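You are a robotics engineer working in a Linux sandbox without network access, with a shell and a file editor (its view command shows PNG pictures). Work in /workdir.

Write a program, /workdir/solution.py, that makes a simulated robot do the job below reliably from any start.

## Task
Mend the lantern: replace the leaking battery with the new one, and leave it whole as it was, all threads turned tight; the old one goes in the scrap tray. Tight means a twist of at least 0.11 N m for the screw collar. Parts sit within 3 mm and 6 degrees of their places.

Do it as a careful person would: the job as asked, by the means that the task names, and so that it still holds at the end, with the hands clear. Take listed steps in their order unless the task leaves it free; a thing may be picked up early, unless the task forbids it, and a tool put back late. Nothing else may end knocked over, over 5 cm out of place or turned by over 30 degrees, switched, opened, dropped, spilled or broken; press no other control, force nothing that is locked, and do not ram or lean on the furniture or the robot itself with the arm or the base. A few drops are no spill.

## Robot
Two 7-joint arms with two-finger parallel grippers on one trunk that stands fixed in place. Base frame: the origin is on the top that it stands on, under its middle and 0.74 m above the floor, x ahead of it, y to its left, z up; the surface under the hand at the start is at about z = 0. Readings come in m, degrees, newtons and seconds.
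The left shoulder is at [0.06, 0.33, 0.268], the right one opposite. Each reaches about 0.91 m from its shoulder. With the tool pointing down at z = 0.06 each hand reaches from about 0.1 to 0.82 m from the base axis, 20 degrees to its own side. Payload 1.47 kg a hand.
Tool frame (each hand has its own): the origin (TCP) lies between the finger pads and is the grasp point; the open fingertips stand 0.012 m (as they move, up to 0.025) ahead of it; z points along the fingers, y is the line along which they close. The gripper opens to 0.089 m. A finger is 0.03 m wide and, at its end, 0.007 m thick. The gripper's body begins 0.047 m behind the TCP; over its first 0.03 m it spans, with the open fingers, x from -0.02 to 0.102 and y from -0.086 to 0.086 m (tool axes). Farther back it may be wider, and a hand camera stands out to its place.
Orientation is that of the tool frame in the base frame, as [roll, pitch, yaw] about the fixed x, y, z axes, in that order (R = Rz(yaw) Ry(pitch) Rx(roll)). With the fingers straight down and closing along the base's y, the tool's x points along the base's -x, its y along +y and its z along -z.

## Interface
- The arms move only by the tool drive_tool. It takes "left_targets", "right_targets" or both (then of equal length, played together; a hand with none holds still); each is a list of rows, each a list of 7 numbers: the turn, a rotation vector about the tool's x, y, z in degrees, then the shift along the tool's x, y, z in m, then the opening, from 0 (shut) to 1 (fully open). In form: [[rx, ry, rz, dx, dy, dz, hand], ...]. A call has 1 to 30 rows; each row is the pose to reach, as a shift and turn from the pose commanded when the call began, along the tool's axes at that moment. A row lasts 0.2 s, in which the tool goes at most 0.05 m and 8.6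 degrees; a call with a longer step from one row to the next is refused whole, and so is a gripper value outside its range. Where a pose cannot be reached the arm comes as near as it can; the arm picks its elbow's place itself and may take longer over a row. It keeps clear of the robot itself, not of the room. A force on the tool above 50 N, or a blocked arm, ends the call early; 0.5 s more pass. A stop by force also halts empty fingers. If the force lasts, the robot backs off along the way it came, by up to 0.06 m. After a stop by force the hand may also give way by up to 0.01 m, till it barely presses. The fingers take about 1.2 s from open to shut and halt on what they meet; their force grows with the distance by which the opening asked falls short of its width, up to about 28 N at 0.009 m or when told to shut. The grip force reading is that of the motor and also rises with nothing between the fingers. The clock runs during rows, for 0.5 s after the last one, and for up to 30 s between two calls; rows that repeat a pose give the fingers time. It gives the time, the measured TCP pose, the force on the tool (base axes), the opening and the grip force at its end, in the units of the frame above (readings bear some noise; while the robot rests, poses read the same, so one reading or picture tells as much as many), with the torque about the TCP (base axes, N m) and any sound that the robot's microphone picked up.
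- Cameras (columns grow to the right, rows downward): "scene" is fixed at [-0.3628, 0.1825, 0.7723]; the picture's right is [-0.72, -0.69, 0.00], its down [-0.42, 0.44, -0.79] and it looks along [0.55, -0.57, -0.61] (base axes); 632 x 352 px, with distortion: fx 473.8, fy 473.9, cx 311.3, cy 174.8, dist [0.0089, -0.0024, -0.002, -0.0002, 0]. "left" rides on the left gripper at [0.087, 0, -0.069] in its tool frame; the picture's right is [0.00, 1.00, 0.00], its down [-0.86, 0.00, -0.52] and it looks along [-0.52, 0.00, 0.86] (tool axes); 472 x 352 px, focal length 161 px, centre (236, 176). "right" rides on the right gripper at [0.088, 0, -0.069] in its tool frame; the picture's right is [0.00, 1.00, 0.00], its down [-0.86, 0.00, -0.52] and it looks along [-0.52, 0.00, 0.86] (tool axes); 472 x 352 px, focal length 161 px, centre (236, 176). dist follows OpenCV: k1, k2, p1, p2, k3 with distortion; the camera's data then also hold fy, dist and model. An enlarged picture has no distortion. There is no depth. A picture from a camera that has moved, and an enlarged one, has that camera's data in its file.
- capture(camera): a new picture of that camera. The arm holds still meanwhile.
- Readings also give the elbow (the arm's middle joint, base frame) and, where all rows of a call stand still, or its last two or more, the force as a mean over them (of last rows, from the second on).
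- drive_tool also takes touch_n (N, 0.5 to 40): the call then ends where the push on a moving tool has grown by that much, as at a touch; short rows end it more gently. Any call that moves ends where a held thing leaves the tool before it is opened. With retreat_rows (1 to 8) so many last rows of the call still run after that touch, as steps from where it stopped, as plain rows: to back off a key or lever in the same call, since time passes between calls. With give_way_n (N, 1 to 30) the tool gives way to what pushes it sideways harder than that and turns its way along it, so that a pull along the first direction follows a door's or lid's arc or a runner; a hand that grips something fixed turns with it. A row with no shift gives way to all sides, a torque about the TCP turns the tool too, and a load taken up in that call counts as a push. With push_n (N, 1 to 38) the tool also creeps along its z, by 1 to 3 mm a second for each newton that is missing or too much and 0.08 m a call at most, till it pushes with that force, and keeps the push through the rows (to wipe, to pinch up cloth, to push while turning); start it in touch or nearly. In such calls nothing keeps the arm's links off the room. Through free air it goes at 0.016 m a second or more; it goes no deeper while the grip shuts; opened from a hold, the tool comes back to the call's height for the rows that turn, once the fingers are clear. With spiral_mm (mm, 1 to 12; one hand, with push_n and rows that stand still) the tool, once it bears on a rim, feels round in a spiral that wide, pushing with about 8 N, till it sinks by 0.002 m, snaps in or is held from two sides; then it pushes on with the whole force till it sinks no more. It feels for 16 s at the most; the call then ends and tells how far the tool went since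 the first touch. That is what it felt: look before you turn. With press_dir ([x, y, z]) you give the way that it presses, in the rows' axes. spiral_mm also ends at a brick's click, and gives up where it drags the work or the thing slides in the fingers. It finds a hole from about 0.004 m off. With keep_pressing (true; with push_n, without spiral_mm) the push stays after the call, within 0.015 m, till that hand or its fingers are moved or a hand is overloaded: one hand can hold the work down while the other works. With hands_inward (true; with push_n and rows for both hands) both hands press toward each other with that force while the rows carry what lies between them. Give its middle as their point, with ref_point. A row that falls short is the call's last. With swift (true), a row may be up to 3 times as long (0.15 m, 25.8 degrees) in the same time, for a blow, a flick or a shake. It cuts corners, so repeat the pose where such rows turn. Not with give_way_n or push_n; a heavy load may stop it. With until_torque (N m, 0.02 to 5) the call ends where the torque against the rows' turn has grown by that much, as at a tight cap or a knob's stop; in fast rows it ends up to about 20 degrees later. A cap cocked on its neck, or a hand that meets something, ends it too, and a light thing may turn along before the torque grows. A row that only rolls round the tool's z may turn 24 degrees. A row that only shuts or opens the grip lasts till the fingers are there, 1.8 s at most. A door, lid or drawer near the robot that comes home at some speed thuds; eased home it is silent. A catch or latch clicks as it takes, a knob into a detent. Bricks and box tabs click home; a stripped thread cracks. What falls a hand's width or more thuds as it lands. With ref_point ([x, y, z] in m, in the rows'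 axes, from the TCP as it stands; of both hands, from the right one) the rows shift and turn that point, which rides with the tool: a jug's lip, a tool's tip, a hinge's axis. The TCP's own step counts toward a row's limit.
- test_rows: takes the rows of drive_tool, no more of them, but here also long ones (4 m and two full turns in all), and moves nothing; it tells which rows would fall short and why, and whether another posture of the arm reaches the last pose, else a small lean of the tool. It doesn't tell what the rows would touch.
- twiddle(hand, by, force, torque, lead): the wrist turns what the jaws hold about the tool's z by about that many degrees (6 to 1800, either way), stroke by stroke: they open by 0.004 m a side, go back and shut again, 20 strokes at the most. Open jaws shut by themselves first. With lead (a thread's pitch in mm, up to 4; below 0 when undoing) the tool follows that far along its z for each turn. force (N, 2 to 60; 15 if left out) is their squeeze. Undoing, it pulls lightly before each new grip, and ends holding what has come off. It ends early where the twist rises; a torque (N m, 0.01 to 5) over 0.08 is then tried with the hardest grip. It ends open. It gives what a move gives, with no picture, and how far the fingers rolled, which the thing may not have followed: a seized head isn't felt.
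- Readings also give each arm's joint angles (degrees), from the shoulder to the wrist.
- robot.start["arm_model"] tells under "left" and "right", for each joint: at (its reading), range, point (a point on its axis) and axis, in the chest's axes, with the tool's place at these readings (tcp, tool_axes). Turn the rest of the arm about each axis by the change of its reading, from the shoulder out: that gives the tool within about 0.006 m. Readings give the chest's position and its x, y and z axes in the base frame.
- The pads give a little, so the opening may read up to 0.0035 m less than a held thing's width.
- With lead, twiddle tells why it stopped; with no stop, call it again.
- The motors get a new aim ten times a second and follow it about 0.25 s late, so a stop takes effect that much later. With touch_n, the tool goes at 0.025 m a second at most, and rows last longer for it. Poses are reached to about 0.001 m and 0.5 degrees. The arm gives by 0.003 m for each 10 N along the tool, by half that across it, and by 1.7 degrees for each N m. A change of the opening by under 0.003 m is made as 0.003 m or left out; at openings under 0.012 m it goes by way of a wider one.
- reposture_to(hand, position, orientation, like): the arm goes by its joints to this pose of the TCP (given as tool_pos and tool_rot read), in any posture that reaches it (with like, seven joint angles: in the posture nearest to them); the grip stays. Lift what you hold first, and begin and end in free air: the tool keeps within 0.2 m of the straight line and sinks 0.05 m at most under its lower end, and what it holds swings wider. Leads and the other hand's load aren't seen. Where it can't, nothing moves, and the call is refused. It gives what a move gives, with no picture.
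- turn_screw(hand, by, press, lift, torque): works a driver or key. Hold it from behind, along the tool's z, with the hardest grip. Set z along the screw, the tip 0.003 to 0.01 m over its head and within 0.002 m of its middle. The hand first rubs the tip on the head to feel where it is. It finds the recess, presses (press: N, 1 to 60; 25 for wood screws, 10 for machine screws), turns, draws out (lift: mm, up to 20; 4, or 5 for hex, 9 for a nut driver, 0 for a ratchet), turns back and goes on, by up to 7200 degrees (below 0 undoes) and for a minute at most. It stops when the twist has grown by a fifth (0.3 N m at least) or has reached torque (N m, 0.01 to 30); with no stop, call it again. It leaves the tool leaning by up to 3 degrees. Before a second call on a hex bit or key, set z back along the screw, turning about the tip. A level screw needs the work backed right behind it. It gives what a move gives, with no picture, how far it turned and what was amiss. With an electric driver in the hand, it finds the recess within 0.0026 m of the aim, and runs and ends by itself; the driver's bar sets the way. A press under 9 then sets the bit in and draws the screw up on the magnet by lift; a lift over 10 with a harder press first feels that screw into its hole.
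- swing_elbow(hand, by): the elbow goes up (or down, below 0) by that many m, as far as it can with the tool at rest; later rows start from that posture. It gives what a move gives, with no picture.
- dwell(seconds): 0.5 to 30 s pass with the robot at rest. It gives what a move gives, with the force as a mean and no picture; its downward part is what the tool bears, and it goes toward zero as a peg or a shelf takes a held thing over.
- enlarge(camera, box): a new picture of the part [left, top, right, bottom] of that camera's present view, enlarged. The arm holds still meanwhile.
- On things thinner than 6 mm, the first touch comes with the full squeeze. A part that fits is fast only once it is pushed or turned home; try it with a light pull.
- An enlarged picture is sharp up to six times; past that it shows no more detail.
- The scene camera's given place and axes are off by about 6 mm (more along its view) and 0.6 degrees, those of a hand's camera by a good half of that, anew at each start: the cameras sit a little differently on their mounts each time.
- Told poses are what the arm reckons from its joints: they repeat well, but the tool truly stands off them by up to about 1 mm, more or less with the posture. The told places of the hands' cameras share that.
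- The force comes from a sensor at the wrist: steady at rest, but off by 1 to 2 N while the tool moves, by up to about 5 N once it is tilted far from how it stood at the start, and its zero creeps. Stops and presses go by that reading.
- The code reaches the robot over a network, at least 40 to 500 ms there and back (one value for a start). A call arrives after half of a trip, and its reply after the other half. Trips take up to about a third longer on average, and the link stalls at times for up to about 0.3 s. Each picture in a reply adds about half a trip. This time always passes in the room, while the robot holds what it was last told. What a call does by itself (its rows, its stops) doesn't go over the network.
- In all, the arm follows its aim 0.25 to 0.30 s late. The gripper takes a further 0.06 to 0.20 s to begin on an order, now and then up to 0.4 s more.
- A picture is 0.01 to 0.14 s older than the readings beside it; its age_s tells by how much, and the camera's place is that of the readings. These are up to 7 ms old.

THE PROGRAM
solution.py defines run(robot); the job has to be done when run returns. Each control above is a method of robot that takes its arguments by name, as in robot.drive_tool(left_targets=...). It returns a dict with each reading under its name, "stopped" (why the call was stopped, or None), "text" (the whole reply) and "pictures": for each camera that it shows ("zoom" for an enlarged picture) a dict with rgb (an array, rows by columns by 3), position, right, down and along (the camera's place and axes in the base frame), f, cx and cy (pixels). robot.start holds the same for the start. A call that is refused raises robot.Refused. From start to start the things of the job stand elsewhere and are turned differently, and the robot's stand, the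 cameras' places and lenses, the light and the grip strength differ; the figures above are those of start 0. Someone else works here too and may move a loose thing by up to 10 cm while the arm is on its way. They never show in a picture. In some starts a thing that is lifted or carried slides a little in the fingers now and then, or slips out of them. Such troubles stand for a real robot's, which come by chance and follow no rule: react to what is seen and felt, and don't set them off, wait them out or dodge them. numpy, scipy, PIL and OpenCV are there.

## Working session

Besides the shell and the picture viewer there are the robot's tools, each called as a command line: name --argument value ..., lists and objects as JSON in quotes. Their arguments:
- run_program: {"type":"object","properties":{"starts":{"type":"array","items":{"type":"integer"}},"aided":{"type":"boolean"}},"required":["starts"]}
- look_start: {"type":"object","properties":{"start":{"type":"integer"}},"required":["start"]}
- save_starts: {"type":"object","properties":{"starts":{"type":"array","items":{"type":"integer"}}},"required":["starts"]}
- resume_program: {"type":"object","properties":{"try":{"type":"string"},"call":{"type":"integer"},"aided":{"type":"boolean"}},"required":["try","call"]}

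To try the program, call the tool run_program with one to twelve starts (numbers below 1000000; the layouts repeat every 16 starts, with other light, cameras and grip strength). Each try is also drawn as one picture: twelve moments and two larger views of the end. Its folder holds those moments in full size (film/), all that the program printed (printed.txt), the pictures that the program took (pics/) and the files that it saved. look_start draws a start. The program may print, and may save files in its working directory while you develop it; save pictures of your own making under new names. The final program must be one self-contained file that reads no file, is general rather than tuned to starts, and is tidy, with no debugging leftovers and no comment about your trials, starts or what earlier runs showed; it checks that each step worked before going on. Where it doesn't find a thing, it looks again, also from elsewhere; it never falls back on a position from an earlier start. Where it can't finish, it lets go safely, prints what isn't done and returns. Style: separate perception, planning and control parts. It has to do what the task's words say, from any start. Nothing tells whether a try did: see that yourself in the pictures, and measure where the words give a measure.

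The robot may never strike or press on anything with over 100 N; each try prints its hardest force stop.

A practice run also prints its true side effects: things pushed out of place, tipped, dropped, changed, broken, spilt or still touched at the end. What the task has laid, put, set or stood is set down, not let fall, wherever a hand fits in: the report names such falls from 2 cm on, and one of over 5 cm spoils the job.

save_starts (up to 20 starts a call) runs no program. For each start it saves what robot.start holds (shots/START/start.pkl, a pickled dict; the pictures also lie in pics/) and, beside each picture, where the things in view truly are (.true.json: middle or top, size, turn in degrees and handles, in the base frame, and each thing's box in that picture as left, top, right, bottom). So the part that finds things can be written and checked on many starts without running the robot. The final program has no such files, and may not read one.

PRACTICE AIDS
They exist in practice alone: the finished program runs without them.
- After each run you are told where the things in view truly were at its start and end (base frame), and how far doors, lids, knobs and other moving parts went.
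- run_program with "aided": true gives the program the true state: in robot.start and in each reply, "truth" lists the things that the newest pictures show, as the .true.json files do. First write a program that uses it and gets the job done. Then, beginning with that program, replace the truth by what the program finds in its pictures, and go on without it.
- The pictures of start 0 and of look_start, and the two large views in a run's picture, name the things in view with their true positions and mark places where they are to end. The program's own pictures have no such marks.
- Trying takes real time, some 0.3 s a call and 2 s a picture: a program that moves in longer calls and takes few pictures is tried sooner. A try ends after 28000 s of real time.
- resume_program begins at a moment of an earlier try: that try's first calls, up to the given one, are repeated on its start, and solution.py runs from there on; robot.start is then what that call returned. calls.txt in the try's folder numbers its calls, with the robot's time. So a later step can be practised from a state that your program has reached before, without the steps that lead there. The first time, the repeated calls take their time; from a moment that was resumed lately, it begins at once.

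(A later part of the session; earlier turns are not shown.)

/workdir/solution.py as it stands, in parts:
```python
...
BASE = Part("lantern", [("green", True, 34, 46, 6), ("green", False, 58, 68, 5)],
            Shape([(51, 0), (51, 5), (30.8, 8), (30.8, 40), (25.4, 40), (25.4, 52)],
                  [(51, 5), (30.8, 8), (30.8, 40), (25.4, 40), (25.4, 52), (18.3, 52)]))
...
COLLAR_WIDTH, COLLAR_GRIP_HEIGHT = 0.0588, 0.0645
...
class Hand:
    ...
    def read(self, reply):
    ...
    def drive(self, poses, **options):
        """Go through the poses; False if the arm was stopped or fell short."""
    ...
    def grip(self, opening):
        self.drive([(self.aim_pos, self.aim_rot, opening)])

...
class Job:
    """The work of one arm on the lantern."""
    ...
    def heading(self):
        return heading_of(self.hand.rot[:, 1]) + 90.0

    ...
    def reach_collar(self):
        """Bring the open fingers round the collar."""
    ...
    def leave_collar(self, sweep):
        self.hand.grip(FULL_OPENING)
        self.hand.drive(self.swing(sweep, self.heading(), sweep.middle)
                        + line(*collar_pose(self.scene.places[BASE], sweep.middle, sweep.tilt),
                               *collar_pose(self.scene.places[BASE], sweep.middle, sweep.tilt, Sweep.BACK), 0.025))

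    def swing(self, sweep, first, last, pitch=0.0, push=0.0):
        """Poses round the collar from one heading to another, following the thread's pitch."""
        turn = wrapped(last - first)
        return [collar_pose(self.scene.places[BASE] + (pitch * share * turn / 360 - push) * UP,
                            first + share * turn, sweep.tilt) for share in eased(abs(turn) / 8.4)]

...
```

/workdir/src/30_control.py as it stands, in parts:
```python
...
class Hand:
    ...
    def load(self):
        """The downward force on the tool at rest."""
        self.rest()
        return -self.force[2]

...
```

View /workdir/runs/015_start7/film.png

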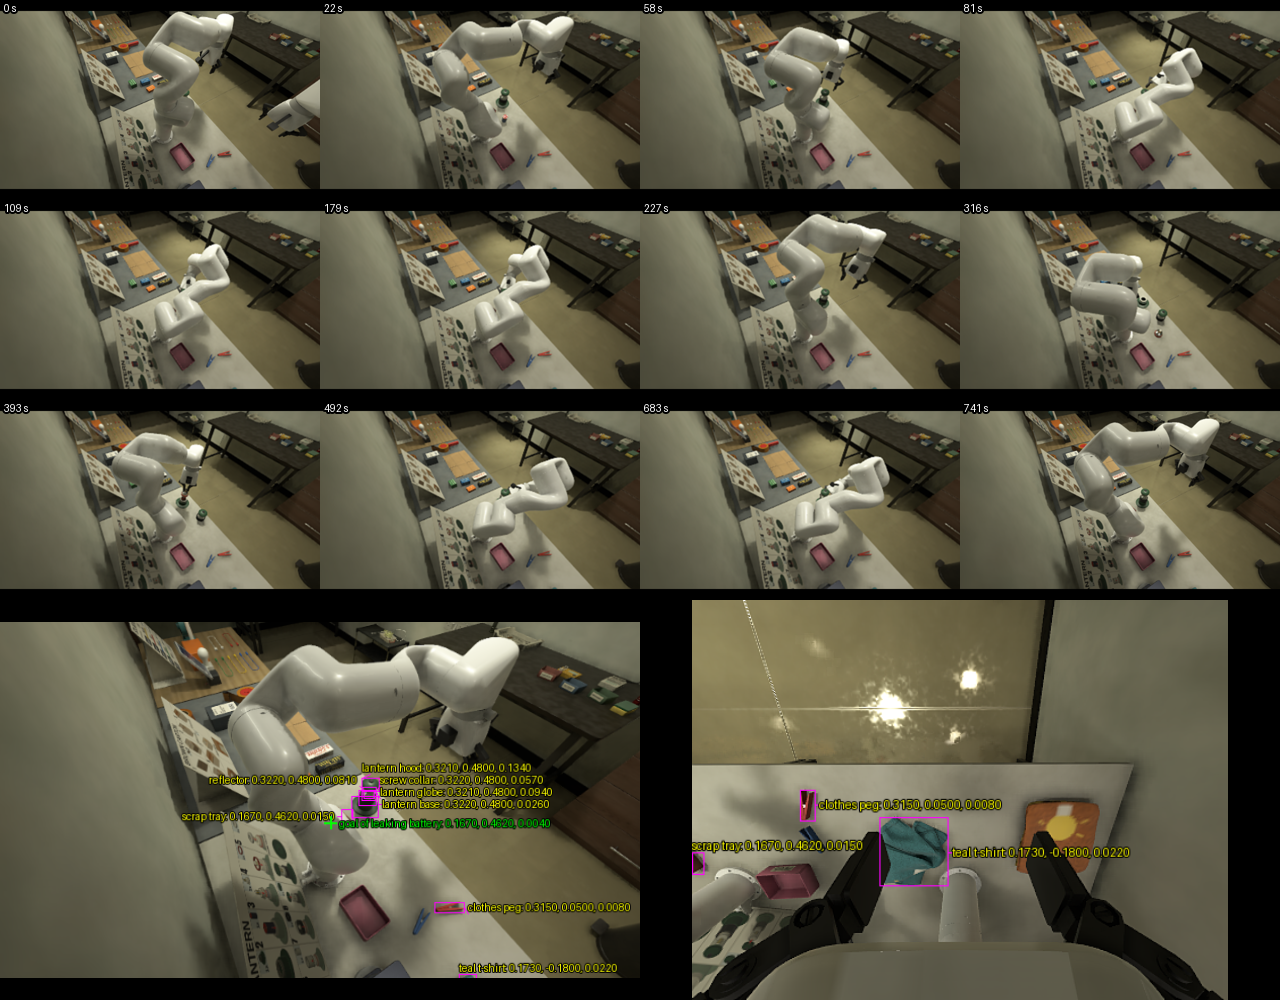

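```bash
cd /workdir && python - <<'E'
import pickle
D=pickle.load(open('runs/015_start7/log.pkl','rb'))
for i,e in enumerate(D['log']):
    if i>=16:
        T=e['truth']; print(i,round(e['t']),[(k.split()[-1],T[k]['yaw']) for k in('lantern base','screw collar','lantern hood','lamp unit') if k in T], T['lantern base']['centre'])
E
sed -n 40,60p runs/015_start7/calls.txt; tail -30 runs/015_start7/calls.txt; awk '{print $4}' runs/015_start7/calls.txt | sort | uniq -c; ls runs/015_start7/pics | wc -l; cat xlib.py | head -80
```

```text
16 68 [('base', 81.0), ('collar', 81.0), ('hood', 81.0), ('unit', 81.0)] [0.32, 0.479, 0.026]
17 79 [('base', 81.0), ('collar', 81.0), ('hood', 81.0), ('unit', 81.0)] [0.32, 0.479, 0.026]
18 230 [('base', 94.0), ('collar', 146.0), ('hood', 97.0), ('unit', 94.0)] [0.321, 0.479, 0.026]
19 235 [('base', 94.0), ('collar', 146.0), ('hood', 97.0), ('unit', 94.0)] [0.321, 0.479, 0.026]
20 247 [('base', 94.0), ('collar', 112.0), ('hood', 63.0), ('unit', 94.0)] [0.321, 0.479, 0.026]
21 260 [('base', 94.0), ('collar', 112.0), ('hood', 63.0), ('unit', 94.0)] [0.321, 0.479, 0.026]
22 266 [('base', 94.0), ('collar', 112.0), ('hood', 63.0), ('unit', 94.0)] [0.321, 0.479, 0.026]
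23 272 [('base', 94.0), ('collar', 112.0), ('hood', 63.0), ('unit', 94.0)] [0.321, 0.479, 0.026]
24 282 [('base', 94.0), ('collar', 112.0), ('hood', 63.0), ('unit', 37.0)] [0.321, 0.479, 0.026]
25 294 [('base', 94.0), ('collar', 112.0), ('hood', 63.0), ('unit', 37.0)] [0.321, 0.479, 0.026]
26 300 [('base', 94.0), ('collar', 112.0), ('hood', 63.0), ('unit', 37.0)] [0.321, 0.479, 0.026]
27 304 [('base', 94.0), ('collar', 112.0), ('hood', 63.0), ('unit', 37.0)] [0.321, 0.479, 0.026]
28 317 [('base', 94.0), ('collar', 112.0), ('hood', 63.0), ('unit', 37.0)] [0.321, 0.479, 0.026]
29 318 [('base', 94.0), ('collar', 112.0), ('hood', 63.0), ('unit', 37.0)] [0.321, 0.479, 0.026]
30 320 [('base', 94.0), ('collar', 112.0), ('hood', 63.0), ('unit', 37.0)] [0.321, 0.479, 0.026]
31 330 [('base', 94.0), ('collar', 112.0), ('hood', 63.0), ('unit', 37.0)] [0.321, 0.479, 0.026]
32 335 [('base', 94.0), ('collar', 112.0), ('hood', 63.0), ('unit', 37.0)] [0.321, 0.479, 0.026]
33 340 [('base', 94.0), ('collar', 112.0), ('hood', 63.0), ('unit', 37.0)] [0.321, 0.479, 0.026]
34 350 [('base', 94.0), ('collar', 112.0), ('hood', 63.0), ('unit', 37.0)] [0.321, 0.479, 0.026]
35 352 [('base', 94.0), ('collar', 112.0), ('hood', 63.0), ('unit', 37.0)] [0.321, 0.479, 0.026]
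36 354 [('base', 94.0), ('collar', 112.0), ('hood', 63.0), ('unit', 37.0)] [0.321, 0.479, 0.026]
37 356 [('base', 94.0), ('collar', 112.0), ('hood', 63.0), ('unit', 37.0)] [0.321, 0.479, 0.026]
38 368 [('base', 94.0), ('collar', 112.0), ('hood', 63.0), ('unit', 37.0)] [0.321, 0.479, 0.026]
39 374 [('base', 94.0), ('collar', 112.0), ('hood', 63.0), ('unit', 37.0)] [0.321, 0.479, 0.026]
40 380 [('base', 94.0), ('collar', 112.0), ('hood', 63.0), ('unit', 37.0)] [0.321, 0.479, 0.026]
41 391 [('base', 94.0), ('collar', 112.0), ('hood', 63.0), ('unit', 95.0)] [0.321, 0.479, 0.026]
42 392 [('base', 94.0), ('collar', 112.0), ('hood', 63.0), ('unit', 95.0)] [0.321, 0.479, 0.026]
43 396 [('base', 94.0), ('collar', 112.0), ('hood', 63.0), ('unit', 95.0)] [0.321, 0.479, 0.026]
44 397 [('base', 94.0), ('collar', 112.0), ('hood', 63.0), ('unit', 95.0)] [0.321, 0.479, 0.026]
45 408 [('base', 94.0), ('collar', 112.0), ('hood', 63.0), ('unit', 94.0)] [0.321, 0.479, 0.026]
46 414 [('base', 94.0), ('collar', 112.0), ('hood', 63.0), ('unit', 94.0)] [0.321, 0.479, 0.026]
47 420 [('base', 94.0), ('collar', 112.0), ('hood', 63.0), ('unit', 94.0)] [0.321, 0.479, 0.026]
48 434 [('base', 94.0), ('collar', 146.0), ('hood', 97.0), ('unit', 94.0)] [0.321, 0.479, 0.026]
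49 436 [('base', 94.0), ('collar', 146.0), ('hood', 97.0), ('unit', 94.0)] [0.321, 0.479, 0.026]
50 440 [('base', 94.0), ('collar', 146.0), ('hood', 97.0), ('unit', 94.0)] [0.321, 0.479, 0.026]
51 442 [('base', 94.0), ('collar', 146.0), ('hood', 97.0), ('unit', 94.0)] [0.321, 0.479, 0.026]
52 452 [('base', 94.0), ('collar', 146.0), ('hood', 97.0), ('unit', 94.0)] [0.321, 0.479, 0.026]
53 463 [('base', 94.0), ('collar', 146.0), ('hood', 97.0), ('unit', 94.0)] [0.321, 0.479, 0.026]
40 46.3 s dwell
41 46.4 s capture
42 49.6 s drive_tool
43 50.8 s dwell
44 51.0 s capture
45 52.4 s drive_tool
46 53.5 s dwell
47 53.7 s capture
48 58.1 s reposture_to
49 59.3 s dwell
50 59.4 s enlarge
51 62.2 s reposture_to
52 63.3 s dwell
53 63.5 s enlarge
54 67.4 s reposture_to
55 68.5 s dwell
56 68.7 s enlarge
57 71.4 s drive_tool
58 75.3 s reposture_to
59 78.0 s reposture_to
60 78.1 s test_rows
394 696.1 s dwell
395 697.2 s dwell
396 699.1 s drive_tool
397 700.3 s dwell
398 701.5 s dwell
399 702.6 s dwell
400 703.8 s dwell
401 707.8 s drive_tool
402 709.0 s dwell
403 710.1 s dwell
404 711.3 s dwell
405 712.4 s dwell
406 714.0 s drive_tool
407 715.1 s dwell
408 716.3 s dwell
409 717.4 s dwell
410 718.6 s dwell
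411 722.6 s drive_tool
412 723.8 s dwell
413 724.9 s dwell
414 726.1 s dwell
415 727.2 s dwell
416 728.3 s drive_tool
417 729.5 s dwell
418 730.7 s dwell
419 731.8 s dwell
420 733.0 s dwell
421 734.3 s drive_tool
422 736.6 s drive_tool
423 740.7 s reposture_to
     15 capture
    168 drive_tool
    168 dwell
     39 enlarge
     19 reposture_to
     14 test_rows
114
import numpy as np, time, pickle
from PIL import Image
from scipy.spatial.transform import Rotation as Rot
from scipy.optimize import least_squares
np.set_printoptions(precision=4,suppress=True,linewidth=200)
def down(a,tilt=0):
    a=np.radians(a); x=np.array([np.cos(a),np.sin(a),0]); z=np.array([0,0,-1.]); R=np.c_[x,np.cross(z,x),z]
    return R@Rot.from_euler('y',tilt,degrees=True).as_matrix()
class H:
    def __init__(s,robot,side):
        s.r=robot; s.side=side; s.last=robot.start; s.sync(); s.g=min(1,s.last[side+'_opening']/0.0888)
    def sync(s):
        s.p=np.array(s.last[s.side+'_tool_pos']); s.R=Rot.from_euler('xyz',s.last[s.side+'_tool_rot'],degrees=True).as_matrix()
    def show(s,tag=''):
        r=s.last;k=s.side
        extra=[l for l in r['text'].split('\n') if not l.startswith(('time_s','left_','right_','chest','head pan','left joints','right joints'))]
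        print(tag,'t',r['time_s'],'p',r[k+'_tool_pos'],r[k+'_tool_rot'],'F',r[k+'_contact_force'],'T',r[k+'_ft_torque'],'o',r[k+'_opening'],r[k+'_grip_force'],'q',r[k+'_joint angles'],r['stopped'] or '',extra or '')
    def go(s,p=None,R=None,g=None,step=0.04,ang=8,hold=0,tag='',n=None,**kw):
        p=s.p if p is None else np.array(p,float); R=s.R if R is None else R; g=s.g if g is None else g
        while True:
            d=s.R.T@(p-s.p); w=Rot.from_matrix(s.R.T@R).as_rotvec(degrees=True)
            N=n or max(1,int(np.ceil(max(np.linalg.norm(d)/step,np.linalg.norm(w)/ang))))
            m=min(N,30-hold)
            rows=[[*(w*k/N),*(d*k/N),g] for k in range(1,m+1)]
            rows+= [rows[-1]]*hold
            s.last=s.r.drive_tool(**{s.side+'_targets':[[float(v) for v in r] for r in rows]},**kw); s.g=g
            if s.last['stopped'] or 'push_n' in kw or 'give_way_n' in kw: s.sync(); break
            s.p=s.p+s.R@d*m/N; s.R=s.R@Rot.from_rotvec(w*m/N,degrees=True).as_matrix()
            if m==N: break
        s.show(tag); return s.last
    def up(s,dz,**kw): return s.go(s.p+[0,0,dz],**kw)
    def grip(s,w,**kw): return s.go(g=min(1,w/0.0888),**kw)
    def call(s,name,**kw):
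        s.last=getattr(s.r,name)(**kw); s.sync(); s.show(name); return s.last
    def repost(s,p,R,like=None):
        kw={} if like is None else dict(like=[float(v) for v in like])
        return s.call('reposture_to',hand=s.side,position=[float(v) for v in p],orientation=[float(v) for v in Rot.from_matrix(R).as_euler('xyz',degrees=True)],**kw)
    def snap(s,name,cam=None,box=None,at=None,size=0.1):
        cam=cam or s.side
        if at is not None:
            if cam=='scene': c=SC[0] or s.r.capture(camera=cam)['pictures'][cam]; SC[0]=c
            else:
                Rm=s.R; al=np.array([-.517,0,.856]); c=dict(position=s.p+Rm@[0.087,0,-0.069],right=Rm@[0,1,0],along=Rm@al,down=Rm@np.cross(al,[0,1,0]),f=161,cx=236,cy=176)
            v=np.array(at)-c['position']; z=v@c['along']; u=c['cx']+c['f']*(v@c['right'])/z; w=c['cy']+c['f']*(v@c['down'])/z; h=c['f']*size/z/2
            W,Hh=(632,352) if cam=='scene' else (472,352)
            box=[int(max(0,u-h)),int(max(0,w-h)),int(min(W,u+h)),int(min(Hh,w+h))]
        if box is None: r=s.r.capture(camera=cam); p=r['pictures'][cam]
        else: r=s.r.enlarge(camera=cam,box=box); p=r['pictures']['zoom']
        Image.fromarray(p['rgb']).save(name+'.png'); pickle.dump((p,s.last[s.side+'_tool_pos'],s.last[s.side+'_tool_rot'],r.get('truth')),open(name+'.pkl','wb'))
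        return r
SC=[None]
def truth(r,names=None):
    t=r.get('truth'); t=t['things'] if isinstance(t,dict) else t
    out=[]
    for x in t or []:
        if any(k in x['name'] for k in ('lantern','batt','lamp u','refl','collar','ring','gasket','seal')) and 'leaflet' not in x['name']:
            out.append('%s %s y%s t%s %s'%(x['name'].split()[-1] if 'batt' not in x['name'] else x['name'],x['centre'],x['yaw'],x['tilt'],{k:v for k,v in x.items() if k not in ('box','name','centre','yaw','tilt','size','foot_top_z')} or ''))
    print('   TRUTH','; '.join(out))
class Arm:
    def __init__(s,start,hand):
        m=start['arm_model'][hand]; c=np.array(start['chest position']); A=np.array(start['chest axes']).T
        s.at=np.array(m['at']); s.rng=np.array(m['range'])
        s.P=np.array(m['point'])@A.T+c; s.W=np.array(m['axis'])@A.T; s.W/=np.linalg.norm(s.W,axis=1)[:,None]
        s.tcp=A@np.array(m['tcp'])+c; s.R=A@np.array(m['tool_axes']).T
    def fk(s,q,pts=False):
        R=np.eye(3);t=np.zeros(3);out=[]
        for i in range(7):
            out.append(R@s.P[i]+t)
            Ri=Rot.from_rotvec(s.W[i]*np.radians(q[i]-s.at[i])).as_matrix()
            t=R@(s.P[i]-Ri@s.P[i])+t; R=R@Ri
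        if pts: return R@s.tcp+t,R@s.R,np.array(out)
        return R@s.tcp+t,R@s.R
    def ik(s,p,R,q0,w=1e-4):
        def f(q):
            a,B=s.fk(q); return np.r_[(a-p)*10,Rot.from_matrix(B@R.T).as_rotvec(),w*(q-q0)*np.array([1,1,5,1,5,1,1])*0.1]
        r=least_squares(f,np.clip(q0,s.rng[:,0]+1,s.rng[:,1]-1),bounds=(s.rng[:,0],s.rng[:,1]))
        return r.x,np.linalg.norm(r.fun[:6])
def side(c,a,tilt=65,ahead=0.012,back=0):
    R=down(a,tilt); a=np.radians(a); return np.array(c)-ahead*R[:,2]-back*np.array([np.cos(a),np.sin(a),0]),R
def path(s,poses,g=None,hold=0,tag='',**kw):
```

```bash
cd /workdir && cat > e_twist.py <<'E'

def _exp(self):
    hand=self.hand; sweep=self.reach_collar(); place=self.scene.places[BASE]
    def yaw(): return 'base %s collar %s'%(_T['lantern base']['yaw'],_T['screw collar']['yaw'])
    def raw(n=3,sec=0.5):
        o=[]
        for _ in range(n):
            hand.read(hand.robot.dwell(seconds=sec)); o.append((hand.torque+np.cross(hand.pos-place,hand.force))[2])
        return np.round(o,3)
    h=sweep.middle-sweep.half
    hand.drive([(hand.aim_pos,hand.aim_rot,COLLAR_WIDTH+0.012)]+self.swing(sweep,self.heading(),h))
    print('open',raw(6),raw(3,2.0),hand.force,yaw())
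    hand.grip(0.0); print('shut',raw(),hand.force,yaw())
    P=0.0025
    hand.drive(self.swing(sweep,h,h,push=P)); print('push',raw(),hand.force,yaw())
    for d in [4]*6+[20]+[-20]+[-4]*10:
        hand.drive(self.swing(sweep,h,h+d,push=P)); h+=d
        t=(hand.torque+np.cross(hand.pos-place,hand.force))[2]
        print('%+d'%(h-sweep.middle+sweep.half),'%.2f'%t,raw(2),hand.force,yaw())
        if h<sweep.middle-sweep.half-13: break
    hand.grip(COLLAR_WIDTH+0.012); print('open',raw(),hand.force,yaw())
    self.leave_collar(sweep)
Job._exp=_exp
Job.steps=lambda s:[('',s.prepare),('',s._exp)]
E
cat src/*.py dbg.py e_twist.py > solution.py
```

```text
(no output)
```

run_program --starts '[32,34,35,38]' --aided true

```text
start 32: the program ran to its end; ended at 189 s after 144 calls; force stops 0; side effects: none; picture: runs/016_start32/film.png
truly, at the start (base frame, m): lantern base middle [0.295, -0.372, 0.026], turned -124.0 degrees; new battery middle [0.159, -0.344, 0.031], turned 20.0 degrees; lamp unit middle [0.295, -0.372, 0.082], turned -124.0 degrees; reflector middle [0.295, -0.372, 0.081], turned -124.0 degrees; lantern globe middle [0.295, -0.372, 0.094], turned -124.0 degrees; screw collar middle [0.295, -0.372, 0.057], turned -124.0 degrees; lantern hood middle [0.295, -0.372, 0.134], turned -124.0 degrees; scrap tray top [0.012, -0.524, 0.004], turned 75.0 degrees; lantern leaflet middle [0.495, -0.44, 0.133], turned -89.0 degrees; peg tub middle [0.265, -0.21, 0.02], turned -86.0 degrees; teal t-shirt middle [0.177, 0.13, 0.022], its own corners (two of the hem, then the upper outer ends) [[0.126, 0.107, 0.003], [0.181, 0.136, 0.002], [0.209, 0.068, 0.001], [0.133, 0.245, 0.002]], the middle of its top edge [0.222, 0.165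, 0.002], 22% lying open
truly, at the end (base frame, m): lantern base middle [0.295, -0.372, 0.026], turned -139.0 degrees; new battery middle [0.159, -0.344, 0.031], turned 20.0 degrees; lamp unit middle [0.295, -0.372, 0.082], turned -139.0 degrees; seal ring middle [0.295, -0.372, 0.059], turned -139.0 degrees; reflector middle [0.295, -0.372, 0.081], turned -139.0 degrees; lantern globe middle [0.295, -0.372, 0.094], turned -139.0 degrees; screw collar middle [0.295, -0.372, 0.057], turned -139.0 degrees; lantern hood middle [0.295, -0.372, 0.134], turned -139.0 degrees; scrap tray top [0.012, -0.524, 0.004], turned 75.0 degrees; lantern leaflet middle [0.495, -0.44, 0.133], turned -89.0 degrees; peg tub middle [0.265, -0.21, 0.02], turned -86.0 degrees; teal t-shirt middle [0.177, 0.13, 0.022], its own corners (two of the hem, then the upper outer ends) [[0.126, 0.107, 0.003], [0.181, 0.136, 0.002], [0.209, 0.068, 0.001], [0.133, 0.245, 0.002]], the middle of its top edge [0.222, 0.165, 0.002], 22% lying open
== t=10 prepare []
   found [('lantern', array([ 0.293, -0.374])), ('new battery', array([ 0.158, -0.348])), ('scrap tray', array([ 0.011, -0.521]))]
   calib 0.84 [-1.4 -0.6 -1.9 -1.3  5.3 -3.5]
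== t=69 _exp []
   see#17 lantern True 0.62 moved [0.1 0.4] err [0.2 0.1]
   sweep 73.0 80.0 22.0 [-107.   32.   49.  146.   26.   71. -153.]
open [-0.032 -0.022 -0.054 -0.064 -0.022 -0.066] [-0.098 -0.076 -0.054] [-0.2  0.4 -2.1] base -124.0 collar -124.0
shut [-0.055 -0.055 -0.055] [-0.3  0.3 -1.4] base -124.0 collar -124.0
push [-0.089 -0.078 -0.066] [-0.6  0.   7.1] base -124.0 collar -124.0
+4 -0.26 [-0.261 -0.108] [-0.6  0.4  6.7] base -124.0 collar -120.0
+8 -0.27 [-0.216 -0.184] [-0.6 -0.4  6. ] base -124.0 collar -116.0
+12 -0.15 [-0.205 -0.194] [-1.3  0.1  5.7] base -124.0 collar -112.0
+16 -0.19 [-0.243 -0.221] [-1.9  0.1  6.8] base -124.0 collar -108.0
+20 -0.16 [-0.153 -0.078] [-0.8 -0.6  9.8] base -124.0 collar -104.0
+24 -0.11 [-0.164 -0.154] [-2.2 -0.4  9.5] base -124.0 collar -100.0
+44 -0.05 [-0.067 -0.033] [-2.  -0.3  6.5] base -124.0 collar -80.0
+24 -0.08 [-0.103 -0.093] [-1.2 -0.2  9.5] base -124.0 collar -100.0
+20 0.04 [-0.015 -0.015] [-0.5 -0.3  9.5] base -124.0 collar -104.0
+16 0.03 [0.015 0.046] [0.8 0.8 9.5] base -124.0 collar -108.0
+12 0.07 [0.086 0.041] [-0.8  0.   4.9] base -124.0 collar -111.0
+8 0.00 [0.058 0.004] [-0.8 -0.5  5.1] base -124.0 collar -116.0
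+4 0.04 [0.051 0.095] [-0.8 -0.6  5.7] base -124.0 collar -120.0
+0 -0.01 [0.009 0.053] [-0.8 -0.1  5. ] base -124.0 collar -123.0
-4 0.34 [0.423 0.153] [-0.9  1.4  6.6] base -127.0 collar -127.0
-8 0.26 [0.351 0.108] [-1.1 -1.1  5.5] base -131.0 collar -131.0
-12 0.24 [0.152 0.209] [0.8 0.9 5.3] base -135.0 collar -135.0
-16 0.16 [ 0.053 -0.005] [0.9 1.4 6.1] base -139.0 collar -139.0
open [-0.044 -0.055 -0.033] [ 0.1  0.5 -2.2] base -139.0 collar -139.0
   leave 0.0 0.0 [-130.   17.   55.  168.   57.   63. -170.]
lantern base [0.295, -0.372, 0.026] -139.0 0; screw collar [0.295, -0.372, 0.057] -139.0 0; lantern globe [0.295, -0.372, 0.094] -139.0 0; lantern hood [0.295, -0.372, 0.134] -139.0 0; lamp unit [0.295, -0.372, 0.082] -139.0 0; seal ring [0.295, -0.372, 0.059] -139.0 0; reflector [0.295, -0.372, 0.081] -139.0 0; new battery [0.159, -0.344, 0.031] 20.0 0;

start 34: the program ran to its end; ended at 178 s after 146 calls; force stops 0; side effects: none; picture: runs/016_start34/film.png
truly, at the start (base frame, m): lantern base middle [0.298, 0.323, 0.026], turned 129.0 degrees; lamp unit middle [0.298, 0.323, 0.082], turned 129.0 degrees; reflector middle [0.298, 0.323, 0.081], turned 129.0 degrees; lantern globe middle [0.298, 0.323, 0.094], turned 129.0 degrees; screw collar middle [0.298, 0.323, 0.057], turned 129.0 degrees; lantern hood middle [0.298, 0.323, 0.134], turned 129.0 degrees; clothes peg middle [0.315, 0.05, 0.008], turned 160.0 degrees; clothes peg middle [0.215, 0.06, 0.008], turned -158.0 degrees; torch box middle [0.305, 0.72, 0.019], turned 178.0 degrees; scrap tray middle [0.163, 0.465, 0.015], turned -171.0 degrees; teal t-shirt middle [0.173, -0.18, 0.022], its own corners (two of the hem, then the upper outer ends) [[0.223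, -0.157, 0.003], [0.169, -0.186, 0.002], [0.141, -0.118, 0.001], [0.217, -0.295, 0.002]], the middle of its top edge [0.128, -0.215, 0.002], 22% lying open; peg tub middle [0.085, 0.16, 0.02], turned 94.0 degrees; cell box middle [0.17, 0.72, 0.012], turned -175.0 degrees; candle box middle [0.3, 0.81, 0.015], turned -178.0 degrees
truly, at the end (base frame, m): lantern base middle [0.299, 0.323, 0.026], turned 113.0 degrees; new battery middle [0.149, 0.561, 0.031], turned -179.0 degrees; lamp unit middle [0.299, 0.323, 0.082], turned 113.0 degrees; seal ring middle [0.299, 0.323, 0.059], turned 113.0 degrees; reflector middle [0.299, 0.323, 0.081], turned 113.0 degrees; lantern globe middle [0.299, 0.323, 0.094], turned 113.0 degrees; screw collar middle [0.299, 0.323, 0.057], turned 113.0 degrees; lantern hood middle [0.299, 0.323, 0.134], turned 113.0 degrees; scrap tray top [0.163, 0.465, 0.004], turned -171.0 degrees; teal t-shirt middle [0.173, -0.18, 0.022], its own corners (two of the hem, then the upper outer ends) [[0.223, -0.157, 0.003], [0.169, -0.186, 0.002], [0.141, -0.118, 0.001], [0.217, -0.295, 0.002]], the middle of its top edge [0.128, -0.215, 0.002], 22% lying open; scrap tray middle [0.163, 0.465, 0.015], turned -171.0 degrees; clothes peg middle [0.315, 0.05, 0.008], turned 160.0 degrees
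truly, parts that move: brown carton left top flap turns from 90 (shut) to 0 (open) degrees: 0 at the start, 0 to 0 on the way, 0 at the end
== t=9 prepare []
   found [('lantern', array([0.296, 0.32 ])), ('new battery', array([0.151, 0.56 ])), ('scrap tray', array([0.159, 0.456]))]
   calib 0.86 [ 0.7 -3.2  4.3  2.  -5.  -1.5]
== t=64 _exp []
   see#17 lantern True 0.84 moved [-0.2  0. ] err [-0.7 -0.2]
   sweep 65.0 -170.0 30.0 [ -51.   44.   49.  118.  -14.   98. -153.]
open [-0.098 -0.065 -0.108 -0.055 -0.087 -0.108] [-0.087 -0.076 -0.119] [ 0.3 -1.   1. ] base 129.0 collar 129.0
shut [-0.038 -0.028  0.002] [ 0.1 -0.8  1.5] base 129.0 collar 129.0
push [-0.015 -0.013 -0.055] [-0.5 -0.3 12.3] base 129.0 collar 129.0
+4 -0.28 [-0.265 -0.29 ] [-0.7  0.2 12.7] base 129.0 collar 132.0
+8 -0.29 [-0.274 -0.255] [-0.9  0.7 13.7] base 129.0 collar 136.0
+12 -0.25 [-0.229 -0.218] [ 0.1  0.2 12.3] base 129.0 collar 140.0
+16 -0.27 [-0.202 -0.182] [-0.5  0.8 13.5] base 129.0 collar 144.0
+20 -0.21 [-0.201 -0.215] [ 0.   0.5 12.7] base 129.0 collar 148.0
+24 -0.22 [-0.166 -0.12 ] [ 0.3  0.  13.4] base 129.0 collar 152.0
+44 -0.17 [-0.191 -0.204] [ 0.6 -0.1 12. ] base 129.0 collar 172.0
+24 -0.02 [-0.057 -0.047] [-0.2  1.2 12.8] base 129.0 collar 152.0
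+20 -0.01 [-0.039  0.003] [ 0.2  0.3 12.3] base 129.0 collar 148.0
+16 0.03 [0.004 0.026] [ 0.2  0.5 12.7] base 129.0 collar 144.0
+12 0.09 [0.094 0.083] [ 0.1  0.3 12.3] base 129.0 collar 140.0
+8 0.13 [0.123 0.123] [-0.5  0.4 12.8] base 129.0 collar 136.0
+4 0.14 [0.13  0.119] [-0.3  0.  12.2] base 128.0 collar 132.0
+0 0.27 [0.25 0.24] [-1.3  0.4 13.4] base 128.0 collar 128.0
-4 0.58 [0.5   0.512] [-0.6  2.3 12.7] base 125.0 collar 124.0
-8 0.38 [0.342 0.312] [ 0.1  1.1 12.6] base 121.0 collar 120.0
-12 0.52 [0.433 0.496] [ 0.6  2.3 12.8] base 117.0 collar 117.0
-16 0.47 [0.396 0.351] [ 1.   1.4 12.4] base 113.0 collar 113.0
open [-0.1   -0.047 -0.079] [ 0.2 -1.   1.3] base 113.0 collar 113.0
   leave 0.0 0.0 [ -34.   46.   56.  120.  -35.  108. -163.]
lantern base [0.299, 0.323, 0.026] 113.0 0; screw collar [0.299, 0.323, 0.057] 113.0 0; lantern globe [0.299, 0.323, 0.094] 113.0 0; lantern hood [0.299, 0.323, 0.134] 113.0 0; lamp unit [0.299, 0.323, 0.082] 113.0 0; seal ring [0.299, 0.323, 0.059] 113.0 0; reflector [0.299, 0.323, 0.081] 113.0 0; new battery [0.149, 0.561, 0.031] -179.0 0;

start 35: the program ran to its end; ended at 178 s after 144 calls; force stops 0; side effects: none; picture: runs/016_start35/film.png
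truly, at the start (base frame, m): lantern base middle [0.201, 0.382, 0.026], turned 75.0 degrees; new battery middle [0.143, 0.485, 0.031], turned 149.0 degrees; lamp unit middle [0.201, 0.382, 0.082], turned 75.0 degrees; reflector middle [0.201, 0.382, 0.081], turned 75.0 degrees; lantern globe middle [0.201, 0.382, 0.094], turned 75.0 degrees; screw collar middle [0.201, 0.382, 0.057], turned 75.0 degrees; lantern hood middle [0.201, 0.382, 0.134], turned 75.0 degrees; scrap tray top [0.338, 0.544, 0.004], turned -86.0 degrees; clothes peg middle [0.315, 0.05, 0.008], turned 160.0 degrees; clothes peg middle [0.215, 0.06, 0.008], turned -158.0 degrees; adaptor box middle [0.055, 0.84, 0.02], turned 94.0 degrees; night lamp box middle [0.16, 0.81, 0.02], turned 176.0 degrees; cell box middle [0.17, 0.72, 0.012], turned -175.0 degrees; carton leaflet middle [-0.154, 0.93, 0.133], turned 90.0 degrees; teal t-shirt middle [0.173, -0.18, 0.022], its own corners (two of the hem, then the upper outer ends) [[0.223, -0.157, 0.003], [0.169, -0.186, 0.002], [0.141, -0.118, 0.001], [0.217, -0.295, 0.002]], the middle of its top edge [0.128, -0.215, 0.002], 22% lying open; torch box middle [0.305, 0.72, 0.019], turned 178.0 degrees
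truly, at the end (base frame, m): lantern base middle [0.202, 0.38, 0.026], turned 60.0 degrees; new battery middle [0.143, 0.485, 0.031], turned 149.0 degrees; lamp unit middle [0.202, 0.38, 0.082], turned 60.0 degrees; seal ring middle [0.202, 0.38, 0.059], turned 61.0 degrees; reflector middle [0.202, 0.38, 0.081], turned 61.0 degrees; lantern globe middle [0.202, 0.38, 0.094], turned 61.0 degrees; screw collar middle [0.202, 0.38, 0.057], turned 60.0 degrees; lantern hood middle [0.202, 0.38, 0.134], turned 61.0 degrees; scrap tray top [0.338, 0.544, 0.004], turned -86.0 degrees; scrap tray middle [0.338, 0.544, 0.015], turned -86.0 degrees; teal t-shirt middle [0.173, -0.18, 0.022], its own corners (two of the hem, then the upper outer ends) [[0.223, -0.157, 0.003], [0.169, -0.186, 0.002], [0.141, -0.118, 0.001], [0.217, -0.295, 0.002]], the middle of its top edge [0.128, -0.215, 0.002], 22% lying open; clothes peg middle [0.315, 0.05, 0.008], turned 160.0 degrees
truly, parts that move: brown carton left top flap turns from 90 (shut) to 0 (open) degrees: 0 at the start, 0 to 0 on the way, 0 at the end
== t=8 prepare []
   found [('lantern', array([0.196, 0.382])), ('new battery', array([0.14 , 0.484])), ('scrap tray', array([0.336, 0.544]))]
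   calib 0.76 [ 0.4 -3.9  4.4  4.5 -2.6  2.2]
== t=63 _exp []
   see#17 lantern True 0.65 moved [ 0.8 -0.3] err [ 0.5 -0.5]
   sweep 73.0 -180.0 30.0 [ -58.   41.   49.  131.  -23.  101. -159.]
open [0.259 0.237 0.216 0.259 0.226 0.227] [0.237 0.259 0.259] [0.8 1.5 0.9] base 75.0 collar 75.0
shut [0.269 0.257 0.247] [1.  1.2 1.4] base 75.0 collar 75.0
push [0.237 0.218 0.177] [0.7 1.4 9.7] base 75.0 collar 75.0
+4 0.09 [0.076 0.056] [0.7 1.2 9.8] base 75.0 collar 79.0
+8 0.07 [0.091 0.102] [1.4 1.6 9.5] base 76.0 collar 83.0
+12 0.10 [0.126 0.125] [1.7 0.9 8.5] base 76.0 collar 87.0
+16 0.08 [0.092 0.213] [1.5 1.8 9.3] base 76.0 collar 91.0
+20 0.07 [0.126 0.094] [1.6 1.9 9.8] base 76.0 collar 95.0
+24 0.13 [0.093 0.082] [1.5 1.8 9.3] base 76.0 collar 99.0
+44 -0.05 [-0.022 -0.044] [ 2.2  1.2 13.6] base 76.0 collar 119.0
+24 0.26 [0.278 0.257] [2.1 2.2 8.8] base 76.0 collar 100.0
+20 0.28 [0.269 0.29 ] [2.3 2.3 9.2] base 76.0 collar 95.0
+16 0.35 [0.329 0.372] [2.2 1.5 9.2] base 76.0 collar 91.0
+12 0.40 [0.374 0.385] [2.  1.7 8.7] base 75.0 collar 87.0
+8 0.35 [0.348 0.39 ] [2.1 1.1 8.5] base 75.0 collar 83.0
+4 0.50 [0.447 0.501] [1.8 2.2 8.8] base 75.0 collar 79.0
+0 0.42 [0.385 0.373] [2.  1.2 8.3] base 75.0 collar 75.0
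-4 0.76 [0.711 0.616] [ 0.3 -1.7  8.4] base 72.0 collar 72.0
-8 0.67 [0.59  0.569] [ 1.7 -2.6  8.2] base 68.0 collar 68.0
-12 0.68 [0.577 0.621] [ 0.1 -1.1  8.5] base 64.0 collar 64.0
-16 0.75 [0.669 0.65 ] [ 0.7 -1.9  8.7] base 60.0 collar 60.0
open [0.241 0.23  0.24 ] [0.8 1.4 1. ] base 60.0 collar 60.0
   leave 0.0 0.0 [ -41.   43.   58.  141.  -41.  106. -161.]
lantern base [0.202, 0.38, 0.026] 60.0 0; screw collar [0.202, 0.38, 0.057] 60.0 0; lantern globe [0.202, 0.38, 0.094] 61.0 0; lantern hood [0.202, 0.38, 0.134] 61.0 0; lamp unit [0.202, 0.38, 0.082] 60.0 0; seal ring [0.202, 0.38, 0.059] 61.0 0; reflector [0.202, 0.38, 0.081] 61.0 0; new battery [0.143, 0.485, 0.031] 149.0 0;

start 38: the program ran to its end; ended at 166 s after 143 calls; force stops 0; side effects: none; picture: runs/016_start38/film.png
truly, at the start (base frame, m): lantern base middle [0.224, -0.383, 0.026], turned -42.0 degrees; new battery middle [0.073, -0.454, 0.031], turned 114.0 degrees; lamp unit middle [0.224, -0.383, 0.082], turned -42.0 degrees; reflector middle [0.224, -0.383, 0.081], turned -42.0 degrees; lantern globe middle [0.224, -0.383, 0.094], turned -42.0 degrees; screw collar middle [0.224, -0.383, 0.057], turned -42.0 degrees; lantern hood middle [0.224, -0.383, 0.134], turned -42.0 degrees; scrap tray top [0.172, -0.561, 0.004], turned 79.0 degrees; torch box middle [0.045, -0.77, 0.019], turned -2.0 degrees; cell box middle [0.18, -0.77, 0.012], turned 5.0 degrees; candle box middle [0.05, -0.86, 0.015], turned 2.0 degrees; night lamp box middle [0.19, -0.86, 0.02], turned -4.0 degrees; peg tub middle [0.265, -0.21, 0.02], turned -86.0 degrees; scrap tray middle [0.172, -0.561, 0.015], turned 79.0 degrees; teal t-shirt middle [0.177, 0.13, 0.022], its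 own corners (two of the hem, then the upper outer ends) [[0.126, 0.107, 0.003], [0.181, 0.136, 0.002], [0.209, 0.068, 0.001], [0.133, 0.245, 0.002]], the middle of its top edge [0.222, 0.165, 0.002], 22% lying open; lantern leaflet middle [0.485, -0.395, 0.133], turned -88.0 degrees
truly, at the end (base frame, m): lantern base middle [0.223, -0.383, 0.026], turned -57.0 degrees; new battery middle [0.073, -0.454, 0.031], turned 114.0 degrees; lamp unit middle [0.223, -0.383, 0.082], turned -57.0 degrees; seal ring middle [0.223, -0.383, 0.059], turned -57.0 degrees; reflector middle [0.223, -0.383, 0.081], turned -57.0 degrees; lantern globe middle [0.223, -0.383, 0.094], turned -57.0 degrees; screw collar middle [0.223, -0.383, 0.057], turned -57.0 degrees; lantern hood middle [0.223, -0.383, 0.134], turned -57.0 degrees; scrap tray top [0.172, -0.561, 0.004], turned 79.0 degrees; lantern leaflet middle [0.485, -0.395, 0.133], turned -88.0 degrees; peg tub middle [0.265, -0.21, 0.02], turned -86.0 degrees; teal t-shirt middle [0.177, 0.13, 0.022], its own corners (two of the hem, then the upper outer ends) [[0.126, 0.107, 0.003], [0.181, 0.136, 0.002], [0.209, 0.068, 0.001], [0.133, 0.245, 0.002]], the middle of its top edge [0.222, 0.165, 0.002], 22% lying open
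truly, parts that move: brown carton left wall turns from 90 (shut) to 0 (open) degrees: 2 at the start, 2 to 2 on the way, 2 at the end; brown carton left bottom flap turns from 90 (shut) to 0 (open) degrees: 0 at the start, 0 to 0 on the way, 0 at the end
== t=9 prepare []
   found [('lantern', array([ 0.225, -0.382])), ('new battery', array([ 0.076, -0.455])), ('scrap tray', array([ 0.172, -0.558]))]
   calib 0.8 [ 1.7  0.1  0.5  1.3 -1.4  1.1]
== t=60 _exp []
   see#17 lantern True 0.82 moved [-0.5  0.7] err [-0.2  0.6]
   sweep 65.0 100.0 22.0 [-104.   22.   48.  146.   12.   78. -158.]
open [ 0.002 -0.009 -0.02  -0.009 -0.009 -0.009] [-0.02  -0.009 -0.03 ] [0. 0. 0.] base -42.0 collar -42.0
shut [-0.02  -0.03  -0.021] [-0.1 -0.2  0.3] base -42.0 collar -42.0
push [-0.032 -0.011 -0.002] [-0.1  0.2  9.3] base -42.0 collar -42.0
+4 -0.24 [-0.18 -0.16] [ 0.   0.1 13.1] base -41.0 collar -38.0
+8 -0.22 [-0.167 -0.125] [-0.4  0.2 13.4] base -41.0 collar -34.0
+12 -0.19 [-0.146 -0.103] [-0.3  0.3 13.2] base -41.0 collar -30.0
+16 -0.14 [-0.093 -0.032] [-0.2  0.1 13.1] base -41.0 collar -26.0
+20 -0.07 [-0.039 -0.017] [ 0.2  0.2 13.2] base -41.0 collar -22.0
+24 -0.10 [-0.054 -0.034] [-0.3 -0.1 13.4] base -41.0 collar -18.0
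+44 -0.03 [-0.018 -0.038] [-0.7 -0.3 12.5] base -41.0 collar 2.0
+24 0.06 [0.07 0.07] [ 0.   0.1 13. ] base -41.0 collar -18.0
+20 0.09 [0.068 0.068] [-0.2 -0.1 12.8] base -41.0 collar -22.0
+16 0.14 [0.138 0.118] [-0.2  0.1 13.1] base -41.0 collar -26.0
+12 0.14 [0.149 0.118] [-0.2  0.  12.6] base -41.0 collar -30.0
+8 0.21 [0.195 0.173] [ 0.3 -0.2 13.1] base -41.0 collar -34.0
+4 0.17 [0.172 0.162] [ 0.1 -0.6  7.9] base -42.0 collar -38.0
+0 0.30 [0.245 0.236] [ 0.4 -0.7  8.3] base -42.0 collar -42.0
-4 0.48 [0.454 0.423] [2.4 0.7 8.7] base -45.0 collar -46.0
-8 0.54 [0.374 0.489] [-1.1 -0.1  9.6] base -50.0 collar -50.0
-12 0.44 [0.324 0.325] [-0.3 -1.5  8.3] base -54.0 collar -54.0
-16 0.55 [0.48  0.344] [-3.7 -0.2 13.4] base -57.0 collar -57.0
open [-0.02  -0.041 -0.041] [0.  0.2 0.1] base -57.0 collar -57.0
   leave 0.0 0.0 [-119.    7.   43.  162.   35.   73. -167.]
lantern base [0.223, -0.383, 0.026] -57.0 0; screw collar [0.223, -0.383, 0.057] -57.0 0; lantern globe [0.223, -0.383, 0.094] -57.0 0; lantern hood [0.223, -0.383, 0.134] -57.0 0; lamp unit [0.223, -0.383, 0.082] -57.0 0; seal ring [0.223, -0.383, 0.059] -57.0 0; reflector [0.223, -0.383, 0.081] -57.0 0; new battery [0.073, -0.454, 0.031] 114.0 0;
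```

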